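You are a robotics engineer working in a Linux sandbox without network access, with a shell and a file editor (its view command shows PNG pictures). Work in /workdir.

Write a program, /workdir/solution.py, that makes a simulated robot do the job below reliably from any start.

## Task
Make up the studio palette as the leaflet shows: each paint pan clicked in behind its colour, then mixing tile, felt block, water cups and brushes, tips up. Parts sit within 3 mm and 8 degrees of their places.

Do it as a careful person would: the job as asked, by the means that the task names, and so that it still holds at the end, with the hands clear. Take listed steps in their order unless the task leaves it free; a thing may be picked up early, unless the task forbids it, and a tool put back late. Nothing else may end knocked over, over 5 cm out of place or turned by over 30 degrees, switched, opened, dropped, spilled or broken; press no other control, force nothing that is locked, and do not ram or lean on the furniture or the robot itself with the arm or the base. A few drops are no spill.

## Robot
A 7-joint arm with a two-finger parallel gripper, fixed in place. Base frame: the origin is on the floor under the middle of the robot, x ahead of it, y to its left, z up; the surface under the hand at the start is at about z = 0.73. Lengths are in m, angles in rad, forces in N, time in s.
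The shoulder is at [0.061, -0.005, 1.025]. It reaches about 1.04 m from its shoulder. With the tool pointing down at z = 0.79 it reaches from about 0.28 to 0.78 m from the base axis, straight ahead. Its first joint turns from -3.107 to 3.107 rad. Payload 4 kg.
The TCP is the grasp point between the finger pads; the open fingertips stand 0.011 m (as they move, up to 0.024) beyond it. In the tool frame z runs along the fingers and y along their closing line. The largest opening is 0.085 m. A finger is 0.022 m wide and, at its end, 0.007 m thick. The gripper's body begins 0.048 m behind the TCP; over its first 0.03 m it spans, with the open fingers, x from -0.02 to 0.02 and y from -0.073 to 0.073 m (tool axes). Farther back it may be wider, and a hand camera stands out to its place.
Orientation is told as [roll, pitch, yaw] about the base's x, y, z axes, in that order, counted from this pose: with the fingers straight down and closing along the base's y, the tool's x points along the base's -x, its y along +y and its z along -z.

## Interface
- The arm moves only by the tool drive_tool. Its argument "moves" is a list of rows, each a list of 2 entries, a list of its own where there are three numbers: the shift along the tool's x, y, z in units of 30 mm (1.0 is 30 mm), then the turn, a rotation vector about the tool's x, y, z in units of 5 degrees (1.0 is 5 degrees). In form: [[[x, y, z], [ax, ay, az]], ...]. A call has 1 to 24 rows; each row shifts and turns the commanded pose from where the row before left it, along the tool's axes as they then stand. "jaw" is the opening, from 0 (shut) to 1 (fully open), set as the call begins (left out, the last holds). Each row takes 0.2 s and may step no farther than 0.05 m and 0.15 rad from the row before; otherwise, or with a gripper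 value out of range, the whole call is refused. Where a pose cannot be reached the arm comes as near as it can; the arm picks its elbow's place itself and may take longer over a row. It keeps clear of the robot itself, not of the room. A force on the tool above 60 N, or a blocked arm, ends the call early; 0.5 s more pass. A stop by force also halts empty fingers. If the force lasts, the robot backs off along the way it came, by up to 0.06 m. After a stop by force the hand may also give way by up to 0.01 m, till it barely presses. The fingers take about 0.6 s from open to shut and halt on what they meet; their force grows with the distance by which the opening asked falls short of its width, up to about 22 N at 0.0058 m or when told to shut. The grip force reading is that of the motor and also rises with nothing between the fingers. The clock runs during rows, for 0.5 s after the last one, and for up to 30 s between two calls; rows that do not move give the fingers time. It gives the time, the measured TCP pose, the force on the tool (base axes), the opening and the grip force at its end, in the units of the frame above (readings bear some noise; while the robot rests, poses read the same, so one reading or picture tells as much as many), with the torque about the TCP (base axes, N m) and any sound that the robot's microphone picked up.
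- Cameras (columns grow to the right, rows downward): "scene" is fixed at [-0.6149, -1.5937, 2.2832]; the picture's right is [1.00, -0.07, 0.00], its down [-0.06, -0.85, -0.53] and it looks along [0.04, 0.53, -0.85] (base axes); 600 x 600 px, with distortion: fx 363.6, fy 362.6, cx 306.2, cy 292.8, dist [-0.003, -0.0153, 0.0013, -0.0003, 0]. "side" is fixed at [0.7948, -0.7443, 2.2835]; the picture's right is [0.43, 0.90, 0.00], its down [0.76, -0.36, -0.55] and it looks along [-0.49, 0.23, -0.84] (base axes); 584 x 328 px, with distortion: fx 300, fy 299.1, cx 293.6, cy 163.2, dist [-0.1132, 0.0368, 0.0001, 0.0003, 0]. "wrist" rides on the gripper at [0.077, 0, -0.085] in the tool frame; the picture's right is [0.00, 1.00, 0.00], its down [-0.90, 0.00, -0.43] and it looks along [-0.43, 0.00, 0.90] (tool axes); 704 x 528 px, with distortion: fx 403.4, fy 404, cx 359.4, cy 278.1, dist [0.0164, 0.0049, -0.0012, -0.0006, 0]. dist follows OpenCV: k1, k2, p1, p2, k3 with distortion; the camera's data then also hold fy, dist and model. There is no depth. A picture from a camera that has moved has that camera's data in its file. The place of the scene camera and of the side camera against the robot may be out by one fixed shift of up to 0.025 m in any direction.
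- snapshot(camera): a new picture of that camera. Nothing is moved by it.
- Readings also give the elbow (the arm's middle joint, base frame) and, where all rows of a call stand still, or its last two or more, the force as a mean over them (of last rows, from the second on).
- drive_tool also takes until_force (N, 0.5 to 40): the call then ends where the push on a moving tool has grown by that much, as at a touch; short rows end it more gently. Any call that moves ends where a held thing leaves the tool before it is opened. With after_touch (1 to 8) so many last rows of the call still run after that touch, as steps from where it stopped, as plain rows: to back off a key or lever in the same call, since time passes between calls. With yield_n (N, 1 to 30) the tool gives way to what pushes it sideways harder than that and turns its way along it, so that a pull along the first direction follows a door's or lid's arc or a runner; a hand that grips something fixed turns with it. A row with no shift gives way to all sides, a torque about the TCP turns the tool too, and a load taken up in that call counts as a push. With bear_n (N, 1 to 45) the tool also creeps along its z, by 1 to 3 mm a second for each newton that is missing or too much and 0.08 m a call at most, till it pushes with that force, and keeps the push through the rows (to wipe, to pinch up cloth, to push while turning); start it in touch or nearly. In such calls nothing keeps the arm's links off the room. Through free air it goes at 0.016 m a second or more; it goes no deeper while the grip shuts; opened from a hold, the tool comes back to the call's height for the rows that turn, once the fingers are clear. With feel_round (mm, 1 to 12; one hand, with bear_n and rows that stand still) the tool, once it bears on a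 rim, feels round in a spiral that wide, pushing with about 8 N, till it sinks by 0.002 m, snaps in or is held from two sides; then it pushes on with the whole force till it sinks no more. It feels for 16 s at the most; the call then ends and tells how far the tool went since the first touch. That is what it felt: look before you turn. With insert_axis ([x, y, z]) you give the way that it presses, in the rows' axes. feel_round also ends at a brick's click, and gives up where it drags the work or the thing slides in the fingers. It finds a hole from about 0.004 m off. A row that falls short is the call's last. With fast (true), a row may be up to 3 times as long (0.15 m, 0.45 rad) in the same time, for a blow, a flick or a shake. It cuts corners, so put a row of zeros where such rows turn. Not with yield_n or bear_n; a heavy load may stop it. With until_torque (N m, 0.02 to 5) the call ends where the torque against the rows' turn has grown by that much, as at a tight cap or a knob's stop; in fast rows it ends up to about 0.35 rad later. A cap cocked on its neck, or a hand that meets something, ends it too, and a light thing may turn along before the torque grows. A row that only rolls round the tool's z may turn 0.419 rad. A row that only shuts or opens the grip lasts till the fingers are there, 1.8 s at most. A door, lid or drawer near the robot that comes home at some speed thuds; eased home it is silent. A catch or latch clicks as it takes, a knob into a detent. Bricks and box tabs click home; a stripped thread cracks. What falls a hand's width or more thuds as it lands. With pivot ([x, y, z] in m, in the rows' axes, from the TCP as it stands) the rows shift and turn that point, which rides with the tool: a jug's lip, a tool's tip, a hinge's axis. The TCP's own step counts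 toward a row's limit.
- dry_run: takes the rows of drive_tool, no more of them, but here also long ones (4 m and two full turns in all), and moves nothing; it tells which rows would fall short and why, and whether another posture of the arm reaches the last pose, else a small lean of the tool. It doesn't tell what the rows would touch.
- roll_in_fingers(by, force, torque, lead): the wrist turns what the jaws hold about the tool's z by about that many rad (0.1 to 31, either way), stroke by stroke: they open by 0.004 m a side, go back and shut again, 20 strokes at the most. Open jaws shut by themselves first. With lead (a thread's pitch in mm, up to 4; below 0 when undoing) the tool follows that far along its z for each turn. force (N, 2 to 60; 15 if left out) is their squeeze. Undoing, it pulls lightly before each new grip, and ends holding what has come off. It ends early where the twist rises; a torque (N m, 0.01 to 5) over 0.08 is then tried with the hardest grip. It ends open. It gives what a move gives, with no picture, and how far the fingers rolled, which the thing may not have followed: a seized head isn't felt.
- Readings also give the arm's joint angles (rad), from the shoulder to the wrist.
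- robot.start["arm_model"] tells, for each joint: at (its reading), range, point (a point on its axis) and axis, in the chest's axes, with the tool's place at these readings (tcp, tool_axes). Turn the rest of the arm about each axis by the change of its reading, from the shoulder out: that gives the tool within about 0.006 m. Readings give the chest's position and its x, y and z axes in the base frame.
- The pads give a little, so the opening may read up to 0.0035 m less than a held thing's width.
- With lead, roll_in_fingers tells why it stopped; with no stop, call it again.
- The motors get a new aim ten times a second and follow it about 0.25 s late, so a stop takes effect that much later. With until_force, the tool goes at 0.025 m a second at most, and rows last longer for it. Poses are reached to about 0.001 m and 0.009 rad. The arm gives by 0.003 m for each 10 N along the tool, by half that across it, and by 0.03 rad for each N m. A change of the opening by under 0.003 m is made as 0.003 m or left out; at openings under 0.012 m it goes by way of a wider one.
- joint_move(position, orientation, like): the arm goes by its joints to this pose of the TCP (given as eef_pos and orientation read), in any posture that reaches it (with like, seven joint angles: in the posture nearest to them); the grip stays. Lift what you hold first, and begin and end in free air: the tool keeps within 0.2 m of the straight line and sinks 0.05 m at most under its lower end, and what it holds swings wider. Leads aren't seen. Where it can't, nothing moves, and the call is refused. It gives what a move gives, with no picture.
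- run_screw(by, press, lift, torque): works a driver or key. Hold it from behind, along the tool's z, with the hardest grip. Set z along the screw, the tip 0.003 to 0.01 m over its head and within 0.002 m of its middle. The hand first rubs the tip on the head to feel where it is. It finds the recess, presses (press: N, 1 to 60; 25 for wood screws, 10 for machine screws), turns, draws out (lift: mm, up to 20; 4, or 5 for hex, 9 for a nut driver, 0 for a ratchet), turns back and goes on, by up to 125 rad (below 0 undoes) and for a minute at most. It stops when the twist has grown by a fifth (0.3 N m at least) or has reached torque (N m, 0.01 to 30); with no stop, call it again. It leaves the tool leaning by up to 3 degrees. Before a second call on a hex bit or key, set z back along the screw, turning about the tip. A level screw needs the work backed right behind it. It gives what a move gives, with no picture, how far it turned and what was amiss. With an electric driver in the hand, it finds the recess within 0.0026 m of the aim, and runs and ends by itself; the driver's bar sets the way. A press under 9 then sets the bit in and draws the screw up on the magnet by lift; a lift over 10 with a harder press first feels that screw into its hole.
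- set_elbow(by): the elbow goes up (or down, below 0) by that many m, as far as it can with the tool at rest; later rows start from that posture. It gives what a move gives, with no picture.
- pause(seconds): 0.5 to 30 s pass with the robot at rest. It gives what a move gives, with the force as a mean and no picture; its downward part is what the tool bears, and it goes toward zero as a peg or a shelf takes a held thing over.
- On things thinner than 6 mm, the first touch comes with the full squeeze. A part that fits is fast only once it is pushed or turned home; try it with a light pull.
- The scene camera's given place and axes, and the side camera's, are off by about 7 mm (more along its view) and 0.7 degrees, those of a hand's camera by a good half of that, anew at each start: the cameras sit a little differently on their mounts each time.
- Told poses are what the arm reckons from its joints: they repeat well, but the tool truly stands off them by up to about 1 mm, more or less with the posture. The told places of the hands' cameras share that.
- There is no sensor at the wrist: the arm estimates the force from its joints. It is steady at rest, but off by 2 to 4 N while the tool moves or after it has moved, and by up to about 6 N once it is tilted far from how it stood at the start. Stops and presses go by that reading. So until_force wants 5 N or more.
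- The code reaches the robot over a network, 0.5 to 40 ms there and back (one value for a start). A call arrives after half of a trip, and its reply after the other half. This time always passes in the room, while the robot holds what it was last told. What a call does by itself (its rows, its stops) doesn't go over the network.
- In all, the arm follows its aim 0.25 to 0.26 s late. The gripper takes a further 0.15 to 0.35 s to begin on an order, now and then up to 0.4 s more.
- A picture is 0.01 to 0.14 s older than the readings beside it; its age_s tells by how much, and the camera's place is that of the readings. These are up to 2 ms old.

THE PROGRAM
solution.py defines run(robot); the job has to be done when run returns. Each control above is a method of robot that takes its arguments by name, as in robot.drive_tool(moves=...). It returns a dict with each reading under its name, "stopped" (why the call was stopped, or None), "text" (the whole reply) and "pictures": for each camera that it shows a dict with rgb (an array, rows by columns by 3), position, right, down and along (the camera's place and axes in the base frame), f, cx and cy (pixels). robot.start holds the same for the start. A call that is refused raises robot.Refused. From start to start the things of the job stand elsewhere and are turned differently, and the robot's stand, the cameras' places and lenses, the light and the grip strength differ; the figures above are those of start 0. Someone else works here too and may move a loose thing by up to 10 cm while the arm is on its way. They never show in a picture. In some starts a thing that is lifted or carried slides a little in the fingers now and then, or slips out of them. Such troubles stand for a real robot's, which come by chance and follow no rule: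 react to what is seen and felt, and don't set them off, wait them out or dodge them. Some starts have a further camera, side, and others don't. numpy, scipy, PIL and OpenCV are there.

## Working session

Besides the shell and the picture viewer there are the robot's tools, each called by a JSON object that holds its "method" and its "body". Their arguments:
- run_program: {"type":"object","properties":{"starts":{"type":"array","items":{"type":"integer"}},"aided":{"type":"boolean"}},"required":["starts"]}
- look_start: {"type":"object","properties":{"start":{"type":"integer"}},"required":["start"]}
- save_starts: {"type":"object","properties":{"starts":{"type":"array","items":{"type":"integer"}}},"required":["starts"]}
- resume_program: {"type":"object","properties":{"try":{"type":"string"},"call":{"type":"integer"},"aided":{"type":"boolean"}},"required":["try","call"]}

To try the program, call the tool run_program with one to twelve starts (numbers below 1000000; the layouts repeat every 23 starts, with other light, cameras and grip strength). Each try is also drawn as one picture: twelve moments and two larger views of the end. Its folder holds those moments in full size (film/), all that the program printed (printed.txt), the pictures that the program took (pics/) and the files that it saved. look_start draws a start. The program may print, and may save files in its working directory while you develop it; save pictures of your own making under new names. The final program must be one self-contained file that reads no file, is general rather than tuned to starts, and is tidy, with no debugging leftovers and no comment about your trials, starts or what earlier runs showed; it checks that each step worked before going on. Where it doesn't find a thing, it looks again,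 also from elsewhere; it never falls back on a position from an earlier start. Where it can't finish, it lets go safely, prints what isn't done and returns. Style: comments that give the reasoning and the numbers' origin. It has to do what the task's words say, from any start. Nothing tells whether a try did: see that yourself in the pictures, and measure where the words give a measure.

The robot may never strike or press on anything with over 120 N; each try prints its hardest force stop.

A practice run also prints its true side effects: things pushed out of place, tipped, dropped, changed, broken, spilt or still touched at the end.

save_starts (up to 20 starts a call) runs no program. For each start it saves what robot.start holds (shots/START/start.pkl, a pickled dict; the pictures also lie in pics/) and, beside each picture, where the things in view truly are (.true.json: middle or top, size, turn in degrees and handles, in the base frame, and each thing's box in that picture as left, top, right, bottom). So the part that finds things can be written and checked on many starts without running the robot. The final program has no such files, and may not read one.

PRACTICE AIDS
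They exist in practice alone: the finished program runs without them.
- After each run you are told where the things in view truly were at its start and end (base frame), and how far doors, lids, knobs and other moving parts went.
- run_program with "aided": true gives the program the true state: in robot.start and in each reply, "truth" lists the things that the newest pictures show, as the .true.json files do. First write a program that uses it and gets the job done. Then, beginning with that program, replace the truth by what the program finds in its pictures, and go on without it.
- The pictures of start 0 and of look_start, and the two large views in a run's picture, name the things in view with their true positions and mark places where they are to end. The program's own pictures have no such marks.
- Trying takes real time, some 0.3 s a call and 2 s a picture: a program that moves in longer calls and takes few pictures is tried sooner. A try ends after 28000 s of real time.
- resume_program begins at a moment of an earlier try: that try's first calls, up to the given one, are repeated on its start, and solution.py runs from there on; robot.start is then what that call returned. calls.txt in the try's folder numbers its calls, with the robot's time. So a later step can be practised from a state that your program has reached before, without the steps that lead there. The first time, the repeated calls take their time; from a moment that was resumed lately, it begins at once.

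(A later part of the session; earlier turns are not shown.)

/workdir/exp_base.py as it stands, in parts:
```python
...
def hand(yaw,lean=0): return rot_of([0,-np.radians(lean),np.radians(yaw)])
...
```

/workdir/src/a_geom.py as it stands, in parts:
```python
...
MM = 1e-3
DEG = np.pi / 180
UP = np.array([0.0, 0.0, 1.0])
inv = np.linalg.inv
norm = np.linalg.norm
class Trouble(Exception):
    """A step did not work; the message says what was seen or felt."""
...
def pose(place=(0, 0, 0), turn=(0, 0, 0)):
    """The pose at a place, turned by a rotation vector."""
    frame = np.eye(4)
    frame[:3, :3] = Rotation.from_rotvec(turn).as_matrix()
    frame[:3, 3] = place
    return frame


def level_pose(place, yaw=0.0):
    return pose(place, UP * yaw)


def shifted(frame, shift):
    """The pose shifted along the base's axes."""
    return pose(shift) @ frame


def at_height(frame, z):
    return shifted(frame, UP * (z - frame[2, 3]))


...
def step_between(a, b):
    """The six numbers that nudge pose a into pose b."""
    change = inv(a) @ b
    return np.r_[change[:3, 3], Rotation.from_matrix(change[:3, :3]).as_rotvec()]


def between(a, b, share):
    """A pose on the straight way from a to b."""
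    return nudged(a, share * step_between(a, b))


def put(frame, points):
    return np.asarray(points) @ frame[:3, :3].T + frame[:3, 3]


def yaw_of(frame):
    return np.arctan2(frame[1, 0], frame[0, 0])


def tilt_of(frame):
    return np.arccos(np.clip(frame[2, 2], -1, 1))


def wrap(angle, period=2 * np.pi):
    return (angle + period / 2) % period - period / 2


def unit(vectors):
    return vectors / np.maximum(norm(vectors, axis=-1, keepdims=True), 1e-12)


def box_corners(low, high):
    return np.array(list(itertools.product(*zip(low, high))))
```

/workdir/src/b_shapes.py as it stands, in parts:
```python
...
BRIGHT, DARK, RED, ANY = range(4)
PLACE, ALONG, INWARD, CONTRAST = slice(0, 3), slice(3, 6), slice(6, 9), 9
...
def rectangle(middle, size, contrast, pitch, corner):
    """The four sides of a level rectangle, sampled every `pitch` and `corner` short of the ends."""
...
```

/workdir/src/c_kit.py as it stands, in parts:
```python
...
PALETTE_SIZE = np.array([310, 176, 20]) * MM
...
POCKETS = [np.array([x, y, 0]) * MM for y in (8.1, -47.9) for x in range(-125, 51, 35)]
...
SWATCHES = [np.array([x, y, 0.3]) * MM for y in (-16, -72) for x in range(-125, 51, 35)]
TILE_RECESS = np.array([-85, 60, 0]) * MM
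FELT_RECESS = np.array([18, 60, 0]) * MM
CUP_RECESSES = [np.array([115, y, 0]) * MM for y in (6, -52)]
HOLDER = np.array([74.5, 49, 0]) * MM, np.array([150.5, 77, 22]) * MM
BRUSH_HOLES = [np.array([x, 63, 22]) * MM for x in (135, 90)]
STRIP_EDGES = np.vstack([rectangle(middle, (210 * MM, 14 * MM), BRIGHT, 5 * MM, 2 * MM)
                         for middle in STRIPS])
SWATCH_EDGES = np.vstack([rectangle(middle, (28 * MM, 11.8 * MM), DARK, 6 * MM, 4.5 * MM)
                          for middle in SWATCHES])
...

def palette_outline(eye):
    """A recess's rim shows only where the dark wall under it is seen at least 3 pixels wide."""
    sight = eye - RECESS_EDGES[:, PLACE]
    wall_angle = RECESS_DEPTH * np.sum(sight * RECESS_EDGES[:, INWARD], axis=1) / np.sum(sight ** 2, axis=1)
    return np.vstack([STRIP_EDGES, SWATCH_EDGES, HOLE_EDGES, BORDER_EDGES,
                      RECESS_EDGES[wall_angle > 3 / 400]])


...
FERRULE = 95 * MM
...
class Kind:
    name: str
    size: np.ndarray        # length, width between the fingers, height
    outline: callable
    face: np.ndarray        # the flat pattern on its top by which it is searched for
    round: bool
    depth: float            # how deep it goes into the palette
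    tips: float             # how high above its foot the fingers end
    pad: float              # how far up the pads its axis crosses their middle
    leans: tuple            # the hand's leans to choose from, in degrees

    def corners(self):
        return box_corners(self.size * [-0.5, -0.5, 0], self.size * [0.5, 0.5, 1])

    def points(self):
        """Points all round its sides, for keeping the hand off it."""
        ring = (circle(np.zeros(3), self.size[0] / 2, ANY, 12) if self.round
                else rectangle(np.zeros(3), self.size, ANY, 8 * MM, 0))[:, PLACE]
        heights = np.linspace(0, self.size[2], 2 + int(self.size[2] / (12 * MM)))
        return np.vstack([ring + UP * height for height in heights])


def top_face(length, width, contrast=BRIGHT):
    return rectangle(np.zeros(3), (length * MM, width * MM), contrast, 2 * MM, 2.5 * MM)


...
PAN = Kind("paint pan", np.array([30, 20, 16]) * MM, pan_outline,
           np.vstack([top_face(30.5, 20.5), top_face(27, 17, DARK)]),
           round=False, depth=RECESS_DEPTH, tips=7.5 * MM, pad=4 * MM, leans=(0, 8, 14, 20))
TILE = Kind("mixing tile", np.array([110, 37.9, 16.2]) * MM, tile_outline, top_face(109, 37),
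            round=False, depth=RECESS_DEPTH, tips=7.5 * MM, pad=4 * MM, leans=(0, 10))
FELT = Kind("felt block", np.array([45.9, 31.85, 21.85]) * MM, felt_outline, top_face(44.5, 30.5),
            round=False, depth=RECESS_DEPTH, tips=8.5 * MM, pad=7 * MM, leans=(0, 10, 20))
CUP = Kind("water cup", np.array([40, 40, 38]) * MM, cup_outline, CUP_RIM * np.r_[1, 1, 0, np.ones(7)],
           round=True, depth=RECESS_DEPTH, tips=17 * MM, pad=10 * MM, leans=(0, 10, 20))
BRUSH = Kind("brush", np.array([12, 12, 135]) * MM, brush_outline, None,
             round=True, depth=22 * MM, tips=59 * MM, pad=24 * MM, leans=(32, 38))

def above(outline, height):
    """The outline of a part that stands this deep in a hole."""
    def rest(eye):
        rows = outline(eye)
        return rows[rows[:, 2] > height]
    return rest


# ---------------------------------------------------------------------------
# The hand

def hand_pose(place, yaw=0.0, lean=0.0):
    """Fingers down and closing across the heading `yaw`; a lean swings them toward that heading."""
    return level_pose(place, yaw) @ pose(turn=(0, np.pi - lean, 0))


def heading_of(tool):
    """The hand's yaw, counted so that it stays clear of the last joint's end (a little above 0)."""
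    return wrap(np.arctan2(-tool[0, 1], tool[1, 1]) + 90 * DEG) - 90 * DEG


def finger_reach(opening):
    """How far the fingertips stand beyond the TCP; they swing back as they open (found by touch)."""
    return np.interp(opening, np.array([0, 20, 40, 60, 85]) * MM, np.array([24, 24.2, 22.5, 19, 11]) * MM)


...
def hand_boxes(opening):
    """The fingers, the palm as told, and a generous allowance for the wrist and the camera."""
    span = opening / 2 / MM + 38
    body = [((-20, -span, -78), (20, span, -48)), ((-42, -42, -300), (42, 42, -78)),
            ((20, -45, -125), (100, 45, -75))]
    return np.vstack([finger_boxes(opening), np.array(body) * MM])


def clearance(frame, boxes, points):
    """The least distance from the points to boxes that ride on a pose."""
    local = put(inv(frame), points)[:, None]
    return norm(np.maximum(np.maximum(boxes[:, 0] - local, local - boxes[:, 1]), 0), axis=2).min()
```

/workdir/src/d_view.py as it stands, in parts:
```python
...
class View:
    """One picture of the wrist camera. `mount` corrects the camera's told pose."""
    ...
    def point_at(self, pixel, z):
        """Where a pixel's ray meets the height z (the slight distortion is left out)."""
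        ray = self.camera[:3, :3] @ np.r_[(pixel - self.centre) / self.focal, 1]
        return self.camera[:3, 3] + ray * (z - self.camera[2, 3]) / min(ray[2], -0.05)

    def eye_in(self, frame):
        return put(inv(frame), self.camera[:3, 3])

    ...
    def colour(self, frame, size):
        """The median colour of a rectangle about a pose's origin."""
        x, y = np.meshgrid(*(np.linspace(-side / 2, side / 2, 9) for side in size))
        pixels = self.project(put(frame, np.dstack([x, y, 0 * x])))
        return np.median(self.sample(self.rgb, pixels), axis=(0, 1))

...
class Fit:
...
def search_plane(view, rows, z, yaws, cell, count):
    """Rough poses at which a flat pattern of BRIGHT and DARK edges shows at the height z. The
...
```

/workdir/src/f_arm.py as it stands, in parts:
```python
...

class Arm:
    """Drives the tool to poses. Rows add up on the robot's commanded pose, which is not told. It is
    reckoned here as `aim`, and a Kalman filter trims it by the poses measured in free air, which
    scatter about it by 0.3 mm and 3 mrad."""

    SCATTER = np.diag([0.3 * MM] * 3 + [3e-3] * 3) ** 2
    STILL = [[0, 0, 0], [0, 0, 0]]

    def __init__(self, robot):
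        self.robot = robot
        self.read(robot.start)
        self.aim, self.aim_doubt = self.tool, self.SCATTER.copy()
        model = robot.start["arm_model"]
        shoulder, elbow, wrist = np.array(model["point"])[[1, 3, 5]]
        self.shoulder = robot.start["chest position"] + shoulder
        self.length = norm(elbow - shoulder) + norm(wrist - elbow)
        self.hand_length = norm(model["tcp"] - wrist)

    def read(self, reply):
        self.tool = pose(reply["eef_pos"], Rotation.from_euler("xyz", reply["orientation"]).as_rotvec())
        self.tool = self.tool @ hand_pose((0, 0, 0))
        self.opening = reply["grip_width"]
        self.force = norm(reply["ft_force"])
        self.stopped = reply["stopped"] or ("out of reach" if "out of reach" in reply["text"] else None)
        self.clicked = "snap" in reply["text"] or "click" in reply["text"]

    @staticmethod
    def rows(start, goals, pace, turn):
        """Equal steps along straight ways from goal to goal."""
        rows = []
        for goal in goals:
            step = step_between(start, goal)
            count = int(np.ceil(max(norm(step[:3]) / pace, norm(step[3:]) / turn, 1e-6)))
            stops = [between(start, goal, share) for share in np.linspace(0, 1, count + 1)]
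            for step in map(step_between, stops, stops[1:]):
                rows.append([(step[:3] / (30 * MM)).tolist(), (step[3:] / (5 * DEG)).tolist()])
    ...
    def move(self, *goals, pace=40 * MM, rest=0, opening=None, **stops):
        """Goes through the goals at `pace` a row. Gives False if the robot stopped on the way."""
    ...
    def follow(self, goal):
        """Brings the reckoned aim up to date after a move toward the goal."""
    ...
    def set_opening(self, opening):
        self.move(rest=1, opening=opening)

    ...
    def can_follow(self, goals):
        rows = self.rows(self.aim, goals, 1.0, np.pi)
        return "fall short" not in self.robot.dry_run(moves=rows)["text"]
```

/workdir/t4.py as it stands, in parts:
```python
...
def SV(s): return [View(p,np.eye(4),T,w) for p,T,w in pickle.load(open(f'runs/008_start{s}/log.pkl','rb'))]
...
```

```bash
cd /workdir && python - <<'EOF'
s=open('src/c_kit.py').read()
s=s.replace('''    face: np.ndarray        # the flat pattern on its top by which it is searched for
''','''    face: np.ndarray        # the flat pattern on its top by which it is searched for
    sure: float             # search score plus agreement that no look-alike on the desk reaches
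''')
s=s.replace("top_face(27, 17, DARK)]),\n","top_face(27, 17, DARK)]), sure=1.1,\n").replace("top_face(109, 37),\n","top_face(109, 37), sure=1.48,\n").replace("top_face(44.5, 30.5),\n","top_face(44.5, 30.5), sure=1.6,\n")
s=s.replace("CUP_RIM * np.r_[1, 1, 0, np.ones(7)],\n","CUP_RIM, sure=1.1,\n").replace("brush_outline, None,\n","brush_outline, None, sure=0.75,\n")
s=s.replace('''    def points(self):''','''    def grasp(self, lean):
        """The tool's pose in the part's frame. A leaning finger's corner dips, so it ends higher."""
        tip = (self.pad * np.sin(lean), 0, self.tips + FINGER_WIDTH / 2 * abs(np.sin(lean)))
        return hand_pose(tip, 0, lean) @ pose((0, 0, -finger_reach(self.size[1])))

    def turns(self):
        """The turns about z that leave it looking the same."""
        return np.arange(0, 360, 10 if self.round else 180) * DEG

    def points(self):''')
s=s.replace('''# The hand

''','''# The hand

FINGER_WIDTH = 22 * MM


''')
s=s.replace('''def palette_outline(eye):''','''HOLDER_POINTS = rectangle(np.mean(HOLDER, axis=0) + UP * 11 * MM, HOLDER[1] - HOLDER[0], ANY, 8 * MM, 0)[:, PLACE]
RIM_POINTS = rectangle(np.zeros(3), PALETTE_SIZE, ANY, 8 * MM, 0)[:, PLACE]


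def palette_outline(eye):''')
open('src/c_kit.py','w').write(s)
s=open('src/f_arm.py').read()
s=s.replace('''        self.clicked = "snap" in reply["text"] or "click" in reply["text"]
''','''        self.clicks += "snap" in reply["text"] or "click" in reply["text"]
''').replace('''        self.robot = robot
''','''        self.robot = robot
        self.clicks = 0
''').replace('''    @staticmethod
    def rows(''','''    def take_posture(self):
        """Brings the elbow up and the last joint to the side of its end stop from which the hand
        can turn right by most of a turn; heading_of counts on that."""
        bearing = bearing_of(self.tool[:3, 3])
        place = [0.5 * np.cos(bearing), 0.5 * np.sin(bearing), float(self.tool[2, 3])]
        self.read(self.robot.joint_move(position=place, orientation=[0.0, 0.0, bearing - 0.5],
                                        like=[bearing, 0.5, 0.0, 1.4, 0.0, 1.25, np.pi - 0.5]))
        self.aim, self.aim_doubt = self.tool, self.SCATTER.copy()

    @staticmethod
    def rows(''')
open('src/f_arm.py','w').write(s)
s=open('src/a_geom.py').read()
s=s.replace('''def tilt_of(''','''def bearing_of(place):
    return float(np.arctan2(place[1], place[0]))


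def tilt_of(''')
open('src/a_geom.py','w').write(s)
EOF
cat > src/e_find.py <<'EOF'
# ---------------------------------------------------------------------------
# Finding things in one picture

def doubts(sideways, height, tilt, yaw):
    """Standard deviations for fit_outline, from millimetres and degrees."""
    return np.array([sideways * MM, sideways * MM, height * MM, tilt * DEG, tilt * DEG, yaw * DEG])


def brush_guesses(view, floor):
    """A pose for each long red streak. An upright brush points away from the spot under the camera,
    so the streak's outer end is the edge of its ferrule."""
    red = cv2.GaussianBlur(view.redness, (0, 0), 1.0) > 0.45
    _, labels, stats, _ = cv2.connectedComponentsWithStats(red.astype(np.uint8))
    for label in 1 + np.flatnonzero(stats[1:, cv2.CC_STAT_AREA] > 150):
        pixels = np.argwhere(labels == label)[:, ::-1].astype(float)
        middle = pixels.mean(axis=0)
        _, spread, (axis, _) = np.linalg.svd(pixels - middle, full_matrices=False)
        if spread[0] > 2 * spread[1]:
            ends = [middle + axis * length for length in np.percentile((pixels - middle) @ axis, (0.3, 99.7))]
            tops = [view.point_at(end, floor + FERRULE) for end in ends]
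            top = max(tops, key=lambda point: norm(point - view.camera[:3, 3]))
            yield level_pose(top - UP * FERRULE), 0.0


def guesses(view, kind, floor):
    """Rough poses, with their search scores, of upright parts that stand at about this height."""
    if kind is BRUSH:
        return list(brush_guesses(view, floor))
    yaws = [0.0] if kind.round else np.arange(-np.pi / 2, np.pi / 2, 2.5 * MM / kind.size[0])
    cell = 1 * MM if kind.size[0] < 42 * MM else 2 * MM
    tops = search_plane(view, kind.face, floor + kind.size[2], yaws, cell, 24 if kind is PAN else 5)
    return [(at_height(top, floor), score) for top, score in tops]


def tone(colour):
    """A colour as three numbers whose distances compare paints. Logarithms make the light's colour
    a mere offset, and brightness, which varies over the desk, counts half."""
    levels = np.log(colour + 30)
    return levels - 0.5 * levels.mean()


EOF
cat > src/g_bench.py <<'EOF'
# ---------------------------------------------------------------------------
# The bench: where things are, how to look at them, and how to get about without touching them

DESK = 0.73                             # as told; the palette is touched for the exact height
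FLOORS = np.array([0, 4, 8]) * MM       # the desk, the pans' tray and the board of the other parts
HEADROOM = 26 * MM                      # over the palette's top; clears its holder and the brush rack
HIGH, LOW = 0.22, 0.11                  # heights of the TCP over the desk for looking
# Spots to look at, as (distance, bearing): together they cover the desk as far as the arm reaches.
LOOKOUTS = [(0.6, 2), (0.67, 30), (0.64, -24), (0.46, -25), (0.46, 25), (0.7, 5), (0.6, 55), (0.6, -52)]


@dataclass(eq=False)
class Part:
    kind: Kind
    name: str
    seat: np.ndarray            # its foot when it is home, in the palette's frame
    colour: np.ndarray = None   # a pan's tone: at first that of its swatch
    frame: np.ndarray = None    # where it was last seen
    lost: bool = True
    placed: bool = False


def kit_parts():
    """All parts in the leaflet's order. Each pocket lies right behind its swatch."""
    def part(kind, name, hole, yaw=0.0):
        return Part(kind, name, level_pose(hole - UP * kind.depth, yaw))

    def numbered(kind, holes, yaw=0.0):
        return [part(kind, f"{kind.name} {number}", hole, yaw) for number, hole in enumerate(holes, 1)]

    return (numbered(PAN, POCKETS, np.pi / 2) + [part(TILE, TILE.name, TILE_RECESS), part(FELT, FELT.name, FELT_RECESS)]
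            + numbered(CUP, CUP_RECESSES) + numbered(BRUSH, BRUSH_HOLES))


class Bench:
    def __init__(self, robot):
        self.robot = robot
        self.arm = Arm(robot)
        self.mount = np.eye(4)
        self.desk = DESK
        self.palette = None
        self.parts = kit_parts()
        self.load = None        # the part in the hand
        self.held = None        # its pose in the tool's frame

    # -- what is where

    def frame_of(self, part):
        if part is self.load:
            return self.arm.tool @ self.held
        return self.palette @ part.seat if part.placed else part.frame

    def others(self, part=None):
        """The parts that stand at known places, apart from this one and the one in the hand."""
        return [other for other in self.parts if not other.lost and other not in (part, self.load)]

    def obstacles(self, part=None):
        """Points on all that the hand has to keep clear of."""
        clouds = [np.zeros((1, 3))]
        if self.palette is not None:
            clouds += [put(self.palette, HOLDER_POINTS), put(self.palette, RIM_POINTS)]
        for other in self.others(part):
            clouds.append(put(self.frame_of(other), other.kind.points()))
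        return np.vstack(clouds)

    def on_palette(self, place):
        return np.all(np.abs(put(inv(self.palette), place)[:2]) < PALETTE_SIZE[:2] / 2)

    # -- getting about

    def route(self, goal, opening):
        """The lowest clear way up, across and down to a pose; it may swing in toward the robot."""
        start, boxes, points = self.arm.aim, hand_boxes(opening), self.obstacles()
        corners = np.vstack([box_corners(*box) for box in boxes])
        riders = [(np.eye(4), boxes)]
        if self.load:
            corners = np.vstack([corners, put(self.held, self.load.kind.corners())])
            riders.append((self.held, self.load.kind.corners()[None, [0, -1]]))
        half_turn = level_pose((0, 0, 0), (heading_of(goal) - heading_of(start)) / 2)
        halfway = between(half_turn @ start, inv(half_turn) @ goal, 0.5)
        halfway[:3, 3] = (start[:3, 3] + goal[:3, 3]) / 2
        inward = -unit(halfway[:3, 3] * [1, 1, 0])
        lowest = min((corners @ tool[2, :3]).min() for tool in (start, halfway, goal))
        first = max(self.desk + PALETTE_SIZE[2] + HEADROOM - lowest, start[2, 3], goal[2, 3])
        for height, swing in itertools.product(first + np.arange(12) * 15 * MM, (0, 0.05, 0.1)):
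            way = [at_height(tool, height) for tool in (start, shifted(halfway, swing * inward), goal)]
            poses = [between(a, b, share) for a, b in zip(way, way[1:]) for share in np.linspace(0, 1, 12)]
            if all(clearance(tool @ offset, shape, points) > 8 * MM for tool in poses for offset, shape in riders):
                break
        return way + [goal]

    def travel(self, goal, opening=None):
        """Rises first and sinks last, with a halt at both corners, which the arm would else cut."""
        arm = self.arm
        up, halfway, over, goal = self.route(goal, max(arm.opening, opening or 0))
        pace = 30 * MM if self.load else 45 * MM
        legs = [dict(goals=[up], pace=pace / 2), dict(goals=[halfway, over], pace=pace, opening=opening),
                dict(goals=[goal], pace=pace / 2)]
        for leg in legs:
            goals = leg.pop("goals")
            if len(goals) > 1 or abs(goals[0][2, 3] - arm.aim[2, 3]) > 0.5 * MM:
                arrived = arm.move(*goals, rest=1, **leg)
                self.check_load()
                if not arrived:
                    raise Trouble(f"the arm stopped on its way ({arm.stopped})")

    def check_load(self):
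        """The pads give by up to 3.5 mm, so fingers that have shut further are empty."""
        if self.load and (self.arm.opening < self.load.kind.size[1] - 4.5 * MM or "left" in (self.arm.stopped or "")):
            part, part.frame, part.lost = self.load, self.frame_of(self.load), True
            self.load = None
            raise Trouble(f"{part.name} is no longer between the fingers")

    # -- looking

    def look(self):
        picture = self.robot.snapshot(camera="wrist")["pictures"]["wrist"]
        return View(picture, self.mount, self.arm.tool, self.arm.opening)

    def look_at(self, place, height, turn=0.0):
        """A picture with the place about 15 degrees ahead of the camera, well clear of the fingers."""
        heading = bearing_of(place) - 15 * DEG - turn
        ahead = 0.077 - np.tan(15 * DEG) * (height + 0.085)
        spot = np.array(place[:2]) + ahead * np.array([np.cos(heading), np.sin(heading)])
        spot *= np.clip(norm(spot), 0.36, 0.7) / norm(spot)
        self.travel(hand_pose((*spot, self.desk + height), heading), None if self.load else 70 * MM)
        return self.look()

    @staticmethod
    def lookouts():
        return [distance * np.array([np.cos(bearing * DEG), np.sin(bearing * DEG)]) for distance, bearing in LOOKOUTS]

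    def in_front(self, view, part, frame):
        """The fingers, and the other parts that lie nearer to the camera than this pose."""
        def distance(other, at):
            return norm(view.eye_in(at) - UP * other.kind.size[2] / 2)

        near = [other for other in self.others(part) if distance(other, self.frame_of(other)) < distance(part, frame)]
        return view.hand + [put(self.frame_of(other), other.kind.corners()) for other in near]

    # -- the palette

    def fit_palette(self, view, guess, doubt):
        bodies = [put(guess @ part.seat if part.placed else self.frame_of(part), part.kind.corners())
                  for part in self.parts if not part.lost]
        return fit_outline(view, palette_outline, guess, doubt, view.hand + bodies)

    def spot_palette(self, view):
        """The swatches repeat every 35 mm, so the search also answers one swatch to the side; the
        fit of the whole outline tells which answer is right."""
        found = search_plane(view, np.vstack([STRIP_EDGES, SWATCH_EDGES]), self.desk + PALETTE_SIZE[2],
                             np.arange(-180, 180, 2) * DEG, 2 * MM, 6)
        fits = [self.fit_palette(view, guess, doubts(5, 5, 0.6, 3)) for guess, _ in found]
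        return max(fits, key=lambda fit: fit.agreement * min(fit.in_view, 0.5), default=Fit(None, 0, 0))

    def find_palette(self):
        """Searches the desk. A palette seen from aside only counts after a look at its middle."""
        places = self.lookouts() if self.palette is None else [self.palette[:2, 3]] + self.lookouts()
        for place in places:
            for _ in range(3):
                fit = self.spot_palette(self.look_at(place, HIGH - 0.03))
                if fit.agreement < 0.45:
                    break
                if fit.agreement > 0.7 and norm(fit.frame[:2, 3] - place) < 0.08:
                    self.set_palette(fit.frame)
                    return
                place = fit.frame[:2, 3]
        raise Trouble("the palette is nowhere to be seen")

    def set_palette(self, frame):
        self.palette = level_pose((*frame[:2, 3], self.desk + PALETTE_SIZE[2]), yaw_of(frame))

    def track_palette(self, view):
        """The palette's pose as this very picture has it, or None if it has been moved away."""
        fit = self.fit_palette(view, self.palette, doubts(2, 1, 0.3, 0.7))
        if fit.agreement < 0.7:
            return None
        self.set_palette(fit.frame)
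        return fit.frame

    def calibrate(self):
        """Finds how the camera truly sits on the hand. The palette must stay put while the hand
        turns about over it; that leaves the height open, which one light touch settles."""
        for _ in range(4):
            self.find_palette()
            sightings = []
            for turn in (160 * DEG, 80 * DEG, 0.0):
                view = self.look_at(self.palette[:2, 3], HIGH - 0.05, turn)
                sightings.append((view, self.spot_palette(view), 0.6 * MM))
            if not self.solve_mount(sightings, self.desk + PALETTE_SIZE[2], 4 * MM):
                continue
            top, view = self.touch_palette()
            sightings.append((view, self.spot_palette(view), 0.25 * MM))
            if self.solve_mount(sightings, top, 0.1 * MM):
                view, fit, _ = sightings[2]
                for pan, swatch in zip(self.parts, SWATCHES):
                    pan.colour = tone(view.colour(fit.frame @ pose(swatch), (18 * MM, 6 * MM)))
                return
        raise Trouble("the views of the palette do not agree with each other")

    def touch_palette(self):
        """Feels the bare wood between pockets and cups; gives its height and a close picture."""
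        arm, opening = self.arm, 14 * MM
        tips = put(self.palette, np.array([77, -23, 0]) * MM)
        heading = min(wrap(yaw_of(self.palette) + np.pi / 2), bearing_of(tips) - 5 * DEG)
        touching = hand_pose(tips + UP * finger_reach(opening), heading)
        self.travel(shifted(touching, UP * 30 * MM), opening)
        view = self.look()
        if arm.move(shifted(touching, -UP * 20 * MM), pace=2.2 * MM, until_force=6):
            raise Trouble("the fingers did not meet the palette")
        return arm.tool[2, 3] - finger_reach(arm.opening) + arm.force / ARM_STIFFNESS, view

    def solve_mount(self, sightings, top, top_doubt):
        """Fits the camera's offset and the palette's pose to (view, fit, doubt) sightings. Keeps
        them and gives True if the sightings agree."""
        if any(fit.agreement < 0.6 for _, fit, _ in sightings):
            return False

        def misses(values):
            mount, palette = pose(values[:3], values[3:6]), level_pose(values[6:9], values[9])
            seen = [step_between(palette, view.told @ mount @ inv(view.camera) @ fit.frame)
                    / np.repeat([doubt, 2.5e-3], 3) for view, fit, doubt in sightings]
            # The mount is told to be off by about 4 mm, more along the view, and 0.4 degrees.
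            return np.concatenate(seen + [values[:6] / [5e-3, 5e-3, 10e-3, 8e-3, 8e-3, 8e-3],
                                          [(values[8] - top) / top_doubt]])

        first = np.r_[np.zeros(6), self.palette[:3, 3], yaw_of(self.palette)]
        solved = least_squares(misses, first, x_scale=1e-3)
        if np.abs(solved.fun).max() > 6:
            return False
        self.mount, self.desk = pose(solved.x[:3], solved.x[3:6]), solved.x[8] - PALETTE_SIZE[2]
        self.palette = level_pose(solved.x[6:9], solved.x[9])
        return True

    # -- the loose parts

    def sightings(self, view, kind, taken):
        """Sure fits of this kind in the picture, away from the (kind, pose) pairs already taken."""
        outline = above(brush_outline, 28 * MM) if kind is BRUSH else kind.outline
        floors = [(self.desk + FLOORS[-1], 0.5) if kind is BRUSH else (self.desk + FLOORS[1], 3)]
        if any(self.on_palette(view.point_at(pixel, self.palette[2, 3])) for pixel in PIXEL_GRID):
            floors.append((self.palette[2, 3], 3))
        rated = []
        for number, (floor, doubt) in enumerate(floors):
            for guess, score in guesses(view, kind, floor):
                if self.on_palette(guess[:3, 3]) == (number == 1) and score + 1 > kind.sure:
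                    fit = fit_outline(view, outline, guess, doubts(5, doubt, 0.2, 5), view.hand, reach=4)
                    if fit.in_view > 0.8 and score + fit.agreement > kind.sure:
                        rated.append((score + fit.agreement, fit.frame))
        found = []
        for _, frame in sorted(rated, key=lambda entry: -entry[0]):
            middle = put(frame, UP * kind.size[2] / 2)[None]
            if all(clearance(at, other.corners()[None, [0, -1]], middle) > kind.size[1] / 4 for other, at in taken):
                taken.append((kind, frame))
                found.append(frame)
        return found

    def find_parts(self):
        """Looks for all lost parts: first where they were last seen, then all over the desk, and
        closer wherever only some of a kind turn up."""
        lost = [part for part in self.parts if part.lost]
        taken = [(part.kind, self.frame_of(part)) for part in self.others()]
        found = {kind: [] for kind in (TILE, CUP, FELT, BRUSH, PAN)}

        def missing(kind):
            return sum(part.kind is kind for part in lost) > len(found[kind])

        looks = [(part.frame[:2, 3], height, 0.0) for part in lost if part.frame is not None for height in (LOW, HIGH)]
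        looks += [(place, HIGH, turn) for turn in (0.0, 70 * DEG) for place in self.lookouts()[1:] + self.lookouts()[:1]]
        while looks and any(map(missing, found)):
            place, height, turn = looks.pop(0)
            view = self.look_at(place, height, turn)
            for kind in filter(missing, found):
                frames = self.sightings(view, kind, taken)
                found[kind] += [(frame, tone(view.colour(shifted(frame, UP * kind.size[2]), kind.size[:2] * 0.6)))
                                for frame in frames]
                if len(frames) > 2 and missing(kind) and height == HIGH:
                    looks.insert(0, (np.mean(frames, axis=0)[:2, 3], LOW + 0.04, 0.0))
        for kind, seen in found.items():
            self.identify([part for part in lost if part.kind is kind], seen)

    @staticmethod
    def identify(parts, seen):
        """Shares out (pose, tone) sightings; pans go by the least total difference in colour."""
        if not parts or not seen:
            return
        costs = [[np.sum((part.colour - colour) ** 2) if part.kind is PAN else 0 for _, colour in seen] for part in parts]
        for row, column in zip(*linear_sum_assignment(costs)):
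            parts[row].frame, parts[row].colour = seen[column]
            parts[row].lost = False


EOF
python - <<'EOF'
s=open('/workdir/src/g_bench.py').read()
s=s.replace('''(0.6, 55), (0.6, -52)]
''','''(0.6, 55), (0.6, -52)]
PIXEL_GRID = np.array(list(itertools.product(range(50, 700, 100), range(50, 400, 100))))
''')
open('/workdir/src/g_bench.py','w').write(s)
s=open('/workdir/src/f_arm.py').read()
s=s.replace('''class Arm:''','''ARM_STIFFNESS = 10 / (3 * MM)


class Arm:''')
open('/workdir/src/f_arm.py','w').write(s)
EOF
cat > src/h_job.py <<'EOF'
# ---------------------------------------------------------------------------
# The job

@dataclass
class Grip:
    """One way to have the fingers round a part: the part's pose, turned to suit, and the gap."""
    frame: np.ndarray
    opening: float
    cost: float


class Job(Bench):
    def best_grips(self, part, frame, grasp):
        """The ways to hold a part that stands at a pose, the best first: with room all the way
        down, short of the arm's full stretch, and with the camera on the robot's side."""
        kind, points, grips = part.kind, self.obstacles(part), []
        points = points[norm(points[:, :2] - frame[:2, 3], axis=1) < 0.2]
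        for turn, gap in itertools.product(kind.turns(), (12 * MM, 6 * MM)):
            turned = frame @ level_pose((0, 0, 0), turn)
            tool, opening = turned @ grasp, kind.size[1] + gap
            twist = heading_of(tool) - bearing_of(tool[:3, 3])
            stretch = self.arm.stretch(shifted(tool, UP * kind.size[2]))
            if not -205 * DEG < twist < 20 * DEG or stretch > 0.99:
                continue
            room = min((clearance(shifted(tool, UP * rise), hand_boxes(opening), points)
                        for rise in np.arange(0, 0.1, 0.02) if len(points)), default=1)
            if room > 1 * MM:
                cost = (max(0, 1 - room / (10 * MM)) ** 2 * 8 + (gap < 10 * MM) + max(0, stretch - 0.94) * 60
                        + abs(twist + 25 * DEG) / (90 * DEG))
                grips.append(Grip(turned, opening, cost))
        return sorted(grips, key=lambda grip: grip.cost)

    def plan(self, part):
        """The grasp, and the grips for taking the part and for leaving it, that the arm can follow."""
        plans = []
        for lean in part.kind.leans:
            grasp = part.kind.grasp(lean * DEG)
            for take, leave in itertools.product(self.best_grips(part, part.frame, grasp)[:4],
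                                                 self.best_grips(part, self.palette @ part.seat, grasp)[:4]):
                plans.append((take.cost + leave.cost + lean / 25, grasp, take, leave))
        for _, grasp, take, leave in sorted(plans, key=lambda plan: plan[0])[:12]:
            stops = [self.arm.aim, take.frame @ grasp, leave.frame @ grasp]
            way = [tool for a, b in zip(stops, stops[1:])
                   for tool in (shifted(halfway_between(a, b), UP * 0.05), shifted(b, UP * 0.05), b, shifted(b, UP * 0.05))]
            if self.arm.can_follow(way):
                return grasp, take, leave
        raise Trouble(f"the hand has no way to {part.name}")

    def locate(self, view, part, guess):
        """The part's exact pose. Its size in the picture tells which floor it stands on."""
        outline = above(brush_outline, 28 * MM) if part.kind is BRUSH else part.kind.outline
        bodies = self.in_front(view, part, guess)
        fit = fit_outline(view, outline, guess, doubts(4, 3, 0.3, 5), bodies, reach=10)
        floors = [self.palette[2, 3]] if self.on_palette(guess[:3, 3]) else self.desk + FLOORS
        floor = floors[-1] if part.kind is BRUSH else min(floors, key=lambda z: abs(z - fit.frame[2, 3]))
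        level = level_pose((*fit.frame[:2, 3], floor), yaw_of(fit.frame))
        fit = fit_outline(view, outline, level, doubts(3, 0.5, 0.2, 3), bodies, reach=4, start=fit.frame)
        if fit.agreement < 0.7 or fit.in_view < 0.4:
            part.lost = True
            raise Trouble(f"{part.name} is not where it was seen")
        return level_pose(fit.frame[:3, 3], yaw_of(fit.frame))

    def take(self, part, grasp, grip):
        """Looks at the part from just above, since it may have been moved, and grips it."""
        arm, kind = self.arm, part.kind
        rise = UP * (kind.size[2] - kind.tips + 28 * MM)
        self.travel(shifted(grip.frame @ grasp, rise), grip.opening)
        part.frame = self.locate(self.look(), part, grip.frame)
        tool = part.frame @ grasp
        if not arm.move(shifted(tool, rise * 0.9), tool, pace=5 * MM, until_force=8):
            part.lost = True
            raise Trouble(f"the fingers met something on their way down to {part.name}")
        arm.set_opening(0)
        if abs(arm.opening - kind.size[1]) > 3.5 * MM:
            arm.set_opening(grip.opening)
            part.lost = True
            raise Trouble(f"the fingers did not close on {part.name}")
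        self.load, self.held = part, inv(arm.tool) @ part.frame

    def see_load(self, view, height_doubt):
        """Refits the part in the hand; the pads leave it free to slide and pitch only."""
        doubt = np.array([1.5 * MM, 1 * MM, height_doubt, 0.01, 0.012, 0.01])
        fit = fit_outline(view, self.load.kind.outline, self.frame_of(self.load), doubt, view.hand)
        if fit.agreement < 0.6:
            raise Trouble(f"{self.load.name} has shifted in the fingers")
        self.held = inv(view.tool) @ fit.frame

    def insert(self, part, seat):
        """Lowers the held part into its recess, which leaves it less than 0.5 mm on each side. Part
        and palette are measured in the same picture, so the camera's errors cancel. If the part
        lands on the rim, that tells its exact height, and the next picture is read with that."""
        arm, rim = self.arm, UP * part.kind.depth
        self.travel(shifted(self.palette @ seat @ inv(self.held), rim + UP * HEADROOM))
        height_doubt = 0.4 * MM
        for attempt in range(8):
            view = self.look()
            palette = self.track_palette(view)
            if palette is None:
                raise Trouble("the palette is not where it was")
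            self.see_load(view, height_doubt)
            goal = level_pose(put(palette, seat[:3, 3]), yaw_of(palette @ seat))
            home = goal @ inv(self.held)
            if arm.move(shifted(home, rim + UP * 8 * MM), shifted(home, rim + UP * 3 * MM), pace=5 * MM, until_force=8):
                arm.move(shifted(home, -UP * 3 * MM), pace=1.2 * MM, until_force=6)
            self.check_load()
            height = self.frame_of(part)[2, 3] - goal[2, 3]
            if height < part.kind.depth - 2.5 * MM:
                return
            self.held = inv(arm.tool) @ at_height(self.frame_of(part), goal[2, 3] + part.kind.depth)
            height_doubt = 0.15 * MM
            arm.move(shifted(arm.aim, UP * 10 * MM), pace=5 * MM, rest=1)
            self.check_load()
        raise Trouble(f"{part.name} does not go into its place")

    def press(self):
        """Pushes straight down until the force rises; push fits want up to 24 N."""
        self.arm.move(shifted(self.arm.aim, -UP * 13 * MM), pace=1.2 * MM, until_force=25)

    def press_from_above(self, part):
        arm, opening = self.arm, 14 * MM
        top = self.palette @ part.seat @ pose(UP * PAN.size[2])
        tool = self.best_grips(part, top, hand_pose(UP * finger_reach(opening)))[0].frame @ hand_pose(UP * finger_reach(opening))
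        self.travel(shifted(tool, UP * 17 * MM), opening)
        arm.move(shifted(tool, -UP * 2 * MM), pace=2 * MM, until_force=6)
        self.press()

    def is_home(self, view, palette, part):
        seat = palette @ part.seat
        fit = fit_outline(view, above(part.kind.outline, part.kind.depth + MM), seat,
                          doubts(1.5, 1.5, 1, 3), self.in_front(view, part, seat))
        off = step_between(seat, fit.frame)
        return fit.agreement > 0.6 and norm(off[:2]) < 2.5 * MM and off[2] < 3 * MM

    def put_in(self, part):
        arm = self.arm
        grasp, take, leave = self.plan(part)
        seat = inv(self.palette) @ leave.frame
        self.take(part, grasp, take)
        clicks = arm.clicks
        self.insert(part, seat)
        if part.kind is PAN and arm.clicks == clicks:
            self.press()
        part.frame, self.load = self.frame_of(part), None
        arm.set_opening(leave.opening)
        arm.move(shifted(arm.aim, UP * (part.kind.size[2] - part.kind.tips + 28 * MM)), pace=15 * MM, rest=1)
        view = self.look()
        palette = self.track_palette(view)
        if palette is None or not self.is_home(view, palette, part):
            part.lost = True
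            raise Trouble(f"{part.name} is not in its place")
        part.placed = True
        for _ in range(2):
            if part.kind is PAN and arm.clicks == clicks:
                self.press_from_above(part)

    def work(self):
        self.arm.take_posture()
        self.calibrate()
        self.find_parts()
        for part in self.parts:
            for _ in range(4):
                try:
                    if part.lost:
                        self.find_parts()
                    if not part.lost:
                        self.put_in(part)
                    break
                except Trouble as trouble:
                    print(f"{part.name}: {trouble}")
                    if self.load:
                        raise
        self.look_at(self.palette[:2, 3], HIGH)


def run(robot):
    job = Job(robot)
    try:
        job.work()
    except Trouble as trouble:
        print(f"Stopped: {trouble}")
    undone = [part.name for part in job.parts if not part.placed]
    print("Not done: " + ", ".join(undone) if undone else "The palette is made up.")
EOF
python - <<'EOF'
s=open('/workdir/src/g_bench.py').read()
old=s[s.index("        half_turn = level_pose"):s.index("        inward = -unit(halfway")]
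s=s.replace(old,"        halfway = halfway_between(start, goal)\n")
open('/workdir/src/g_bench.py','w').write(s)
s=open('/workdir/src/c_kit.py').read()
s=s.replace('''def finger_reach(''','''def halfway_between(start, goal):
    """The tool's pose halfway, turning the way round that the last joint allows."""
    half_turn = level_pose((0, 0, 0), (heading_of(goal) - heading_of(start)) / 2)
    halfway = between(half_turn @ start, inv(half_turn) @ goal, 0.5)
    halfway[:3, 3] = (start[:3, 3] + goal[:3, 3]) / 2
    return halfway


def finger_reach(''')
open('/workdir/src/c_kit.py','w').write(s)
EOF
cat > tail_dev.py <<'EOF'
# ---- development hooks
import pickle, time, traceback
LOG=open('trace.txt','w'); VIEWS=[]; T0=time.time(); J={}
def tr(*a): print(*a,file=LOG,flush=True)
def r1(x,k=1e3,d=1): return np.round(np.asarray(x)*k,d).tolist()
class Spy:
    def __init__(s,r): s._r=r; s.n=0; s.start=r.start; s.Refused=r.Refused; s.truth=r.start.get('truth'); s.t=0
    def __getattr__(s,name):
        f=getattr(s._r,name)
        def g(**kw):
            s.n+=1; r=f(**kw)
            if name=='snapshot': s.truth=r.get('truth'); return r
            if name=='dry_run':
                if 'short' in r['text']: tr(f'  #{s.n} dry',r['text'][:160])
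                return r
            s.t=r['time_s']; heard=[l for l in r['text'].split('\n') if 'heard' in l]
            tr(f"  #{s.n} t{r['time_s']} {name[:5]} {len(kw.get('moves',[]))}",{k:(round(v,2) if isinstance(v,float) else v) for k,v in kw.items() if k in('jaw','until_force','bear_n','feel_round')},r1(r['eef_pos']),r1(r['orientation'],1/DEG),'F',r['ft_force'],'w',r1(r['grip_width']),r['gripper_force'],'j',r1([r['joint angles'][i] for i in (2,3,5,6)],1,2),(r['stopped'] or '')[:90],*heard,*[l for l in r['text'].split('\n') if 'reach' in l])
            return r
        return g
def hook(cls,name,before=None,after=None):
    f=getattr(cls,name)
    def g(self,*a,**k):
        if before: before(self,*a,**k)
        r=f(self,*a,**k)
        if after: after(self,r,*a,**k)
        return r
    setattr(cls,name,g)
def fr(F): return None if F is None else (r1(F[:3,3]),r1(yaw_of(F),1/DEG),r1(tilt_of(F),1/DEG))
_fit=fit_outline
LAST={}
def fit_outline(view,outline,guess,doubt,*a,**k):
    f=_fit(view,outline,guess,doubt,*a,**k); LAST['f']=f; LAST['g']=guess; return f
def lastfit(): f=LAST['f']; return f"d={r1(step_between(LAST['g'],f.frame))} ag {f.agreement:.2f} iv {f.in_view:.2f}"
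def on_look(s,v):
    VIEWS.append(dict(n=s.robot.n,tool=v.tool,opening=s.arm.opening,mount=s.mount,palette=s.palette,desk=s.desk,load=s.load and s.load.name,held=s.held,truth=s.robot.truth,parts=[(p.frame,p.lost,p.placed,p.colour) for p in s.parts]))
    tr(f'  #{s.robot.n} PICTURE')
def near_truth(s,F):
    T=[t for t in (s.robot.truth or []) if 'palette' not in t['name'] and 'stand' not in t['name']]
    if not T or F is None: return ''
    t=min(T,key=lambda t:norm(np.array(t['centre'][:2])-F[:2,3])); return f"TRUE {t['name']} {t['centre']} {t['yaw']} {t.get('tilt')} {t.get('foot_top_z')}"
hook(Bench,'look',after=on_look)
hook(Bench,'spot_palette',after=lambda s,f,v:tr('spot_palette',fr(f.frame),round(f.agreement,2),round(f.in_view,2)))
hook(Bench,'solve_mount',after=lambda s,r,S,top,d:tr('mount',r,r1(step_between(np.eye(4),s.mount)),'top',r1(top),fr(s.palette),[r1(step_between(s.palette,v.told@s.mount@inv(v.camera)@f.frame)) for v,f,_ in S if f.frame is not None]))
hook(Bench,'track_palette',after=lambda s,r,v:tr('track',lastfit()))
hook(Bench,'find_parts',after=lambda s,r:[tr('part',p.name,p.lost,fr(p.frame),near_truth(s,p.frame)) for p in s.parts if not p.placed])
hook(Job,'put_in',before=lambda s,p:tr('=====',p.name,f'real {time.time()-T0:.0f}s'))
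hook(Job,'plan',after=lambda s,r,p:tr('plan lean',r1(np.pi-tilt_of(r[0]),1/DEG),[(r1(heading_of(g.frame@r[0]),1/DEG),r1(g.opening),round(g.cost,2)) for g in r[1:]]))
hook(Job,'locate',after=lambda s,r,v,p,g:tr('locate',fr(r),'moved',r1(step_between(g,r)),lastfit(),near_truth(s,r)))
hook(Job,'see_load',after=lambda s,r,*a:tr('see_load',lastfit()))
hook(Job,'is_home',after=lambda s,r,v,P,p:tr('is_home',r,lastfit(),near_truth(s,P@p.seat)))
def on_check(s):
    if s.load and s.palette is not None and s.on_palette(s.frame_of(s.load)[:3,3]) and s.arm.stopped:
        tr('contact foot rel seat',r1(put(inv(s.palette),s.frame_of(s.load)[:3,3])-s.load.seat[:3,3],1e3,2))
hook(Bench,'check_load',before=on_check)
_ti=Trouble.__init__
def ti(s,m): _ti(s,m); tr('TROUBLE',m,lastfit() if LAST else '')
Trouble.__init__=ti
_run=run
def run(robot):
    try: _run(Spy(robot))
    finally:
        pickle.dump(VIEWS,open('views.pkl','wb')); tr(f'end real {time.time()-T0:.0f}s'); LOG.close()
EOF
cat > t7.py <<'EOF'
from t4 import *
class B(Bench):
    def __init__(s): s.desk=.73; s.parts=kit_parts(); s.load=None; s.palette=None
for s in range(1,13):
    V=SV(s); b=B(); f=b.spot_palette(V[1]); b.desk=f.frame[2,3]-.02; b.set_palette(f.frame)
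    sw=np.array([tone(V[1].colour(f.frame@pose(w),(.018,.006))) for w in SWATCHES])
    fr=b.sightings(V[0],PAN,[]); col=np.array([tone(V[0].colour(shifted(x,UP*.016),PAN.size[:2]*.6)) for x in fr])
    C=((sw[:,None]-col[None])**2).sum(2); r,c=linear_sum_assignment(C); tot=C[r,c].sum(); alt=[]
    for i,j in zip(r,c):
        D=C.copy(); D[i,j]=99; a,bb=linear_sum_assignment(D); alt.append(D[a,bb].sum()-tot)
    o=np.min([x[:2,3] for x in fr],0)
    print(s,round(f.agreement,2),len(fr),[''.join(map(str,np.round((fr[j][:2,3]-o)/.057).astype(int))) for j in c],np.round(C[r,c].max(),2),'margin',np.round(min(alt),2),np.argmin(alt))
EOF
python t7.py
```

```text
1 0.99 12 ['21', '00', '32', '11', '30', '02', '10', '31', '01', '20', '12', '22'] 0.89 margin 0.12 0
2 0.98 12 ['21', '00', '32', '11', '02', '10', '20', '01', '31', '30', '12', '22'] 0.41 margin 0.01 7
3 0.99 12 ['21', '00', '32', '11', '30', '02', '20', '31', '01', '12', '22', '10'] 0.64 margin 0.0 7
4 0.95 12 ['21', '00', '32', '11', '02', '10', '31', '22', '01', '20', '12', '30'] 0.64 margin 0.02 4
5 0.98 12 ['21', '00', '32', '11', '30', '10', '20', '31', '01', '02', '12', '22'] 0.92 margin 0.07 4
6 0.98 12 ['21', '00', '32', '11', '02', '10', '01', '31', '20', '30', '12', '22'] 0.59 margin 0.01 6
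7 0.96 12 ['21', '00', '32', '11', '30', '02', '22', '01', '31', '20', '12', '10'] 0.49 margin 0.0 6
8 0.99 12 ['21', '00', '32', '11', '30', '02', '10', '31', '01', '20', '12', '22'] 1.11 margin 0.06 1
9 0.85 12 ['21', '00', '32', '11', '30', '02', '10', '31', '01', '20', '12', '22'] 0.73 margin 0.3 0
10 0.99 12 ['21', '00', '32', '11', '30', '02', '10', '31', '01', '20', '12', '22'] 0.76 margin 0.28 1
11 0.98 12 ['21', '00', '32', '11', '02', '10', '30', '31', '01', '20', '12', '22'] 1.01 margin 0.07 4
12 0.94 12 ['21', '00', '32', '11', '02', '10', '12', '01', '31', '20', '30', '22'] 0.75 margin 0.01 7
```

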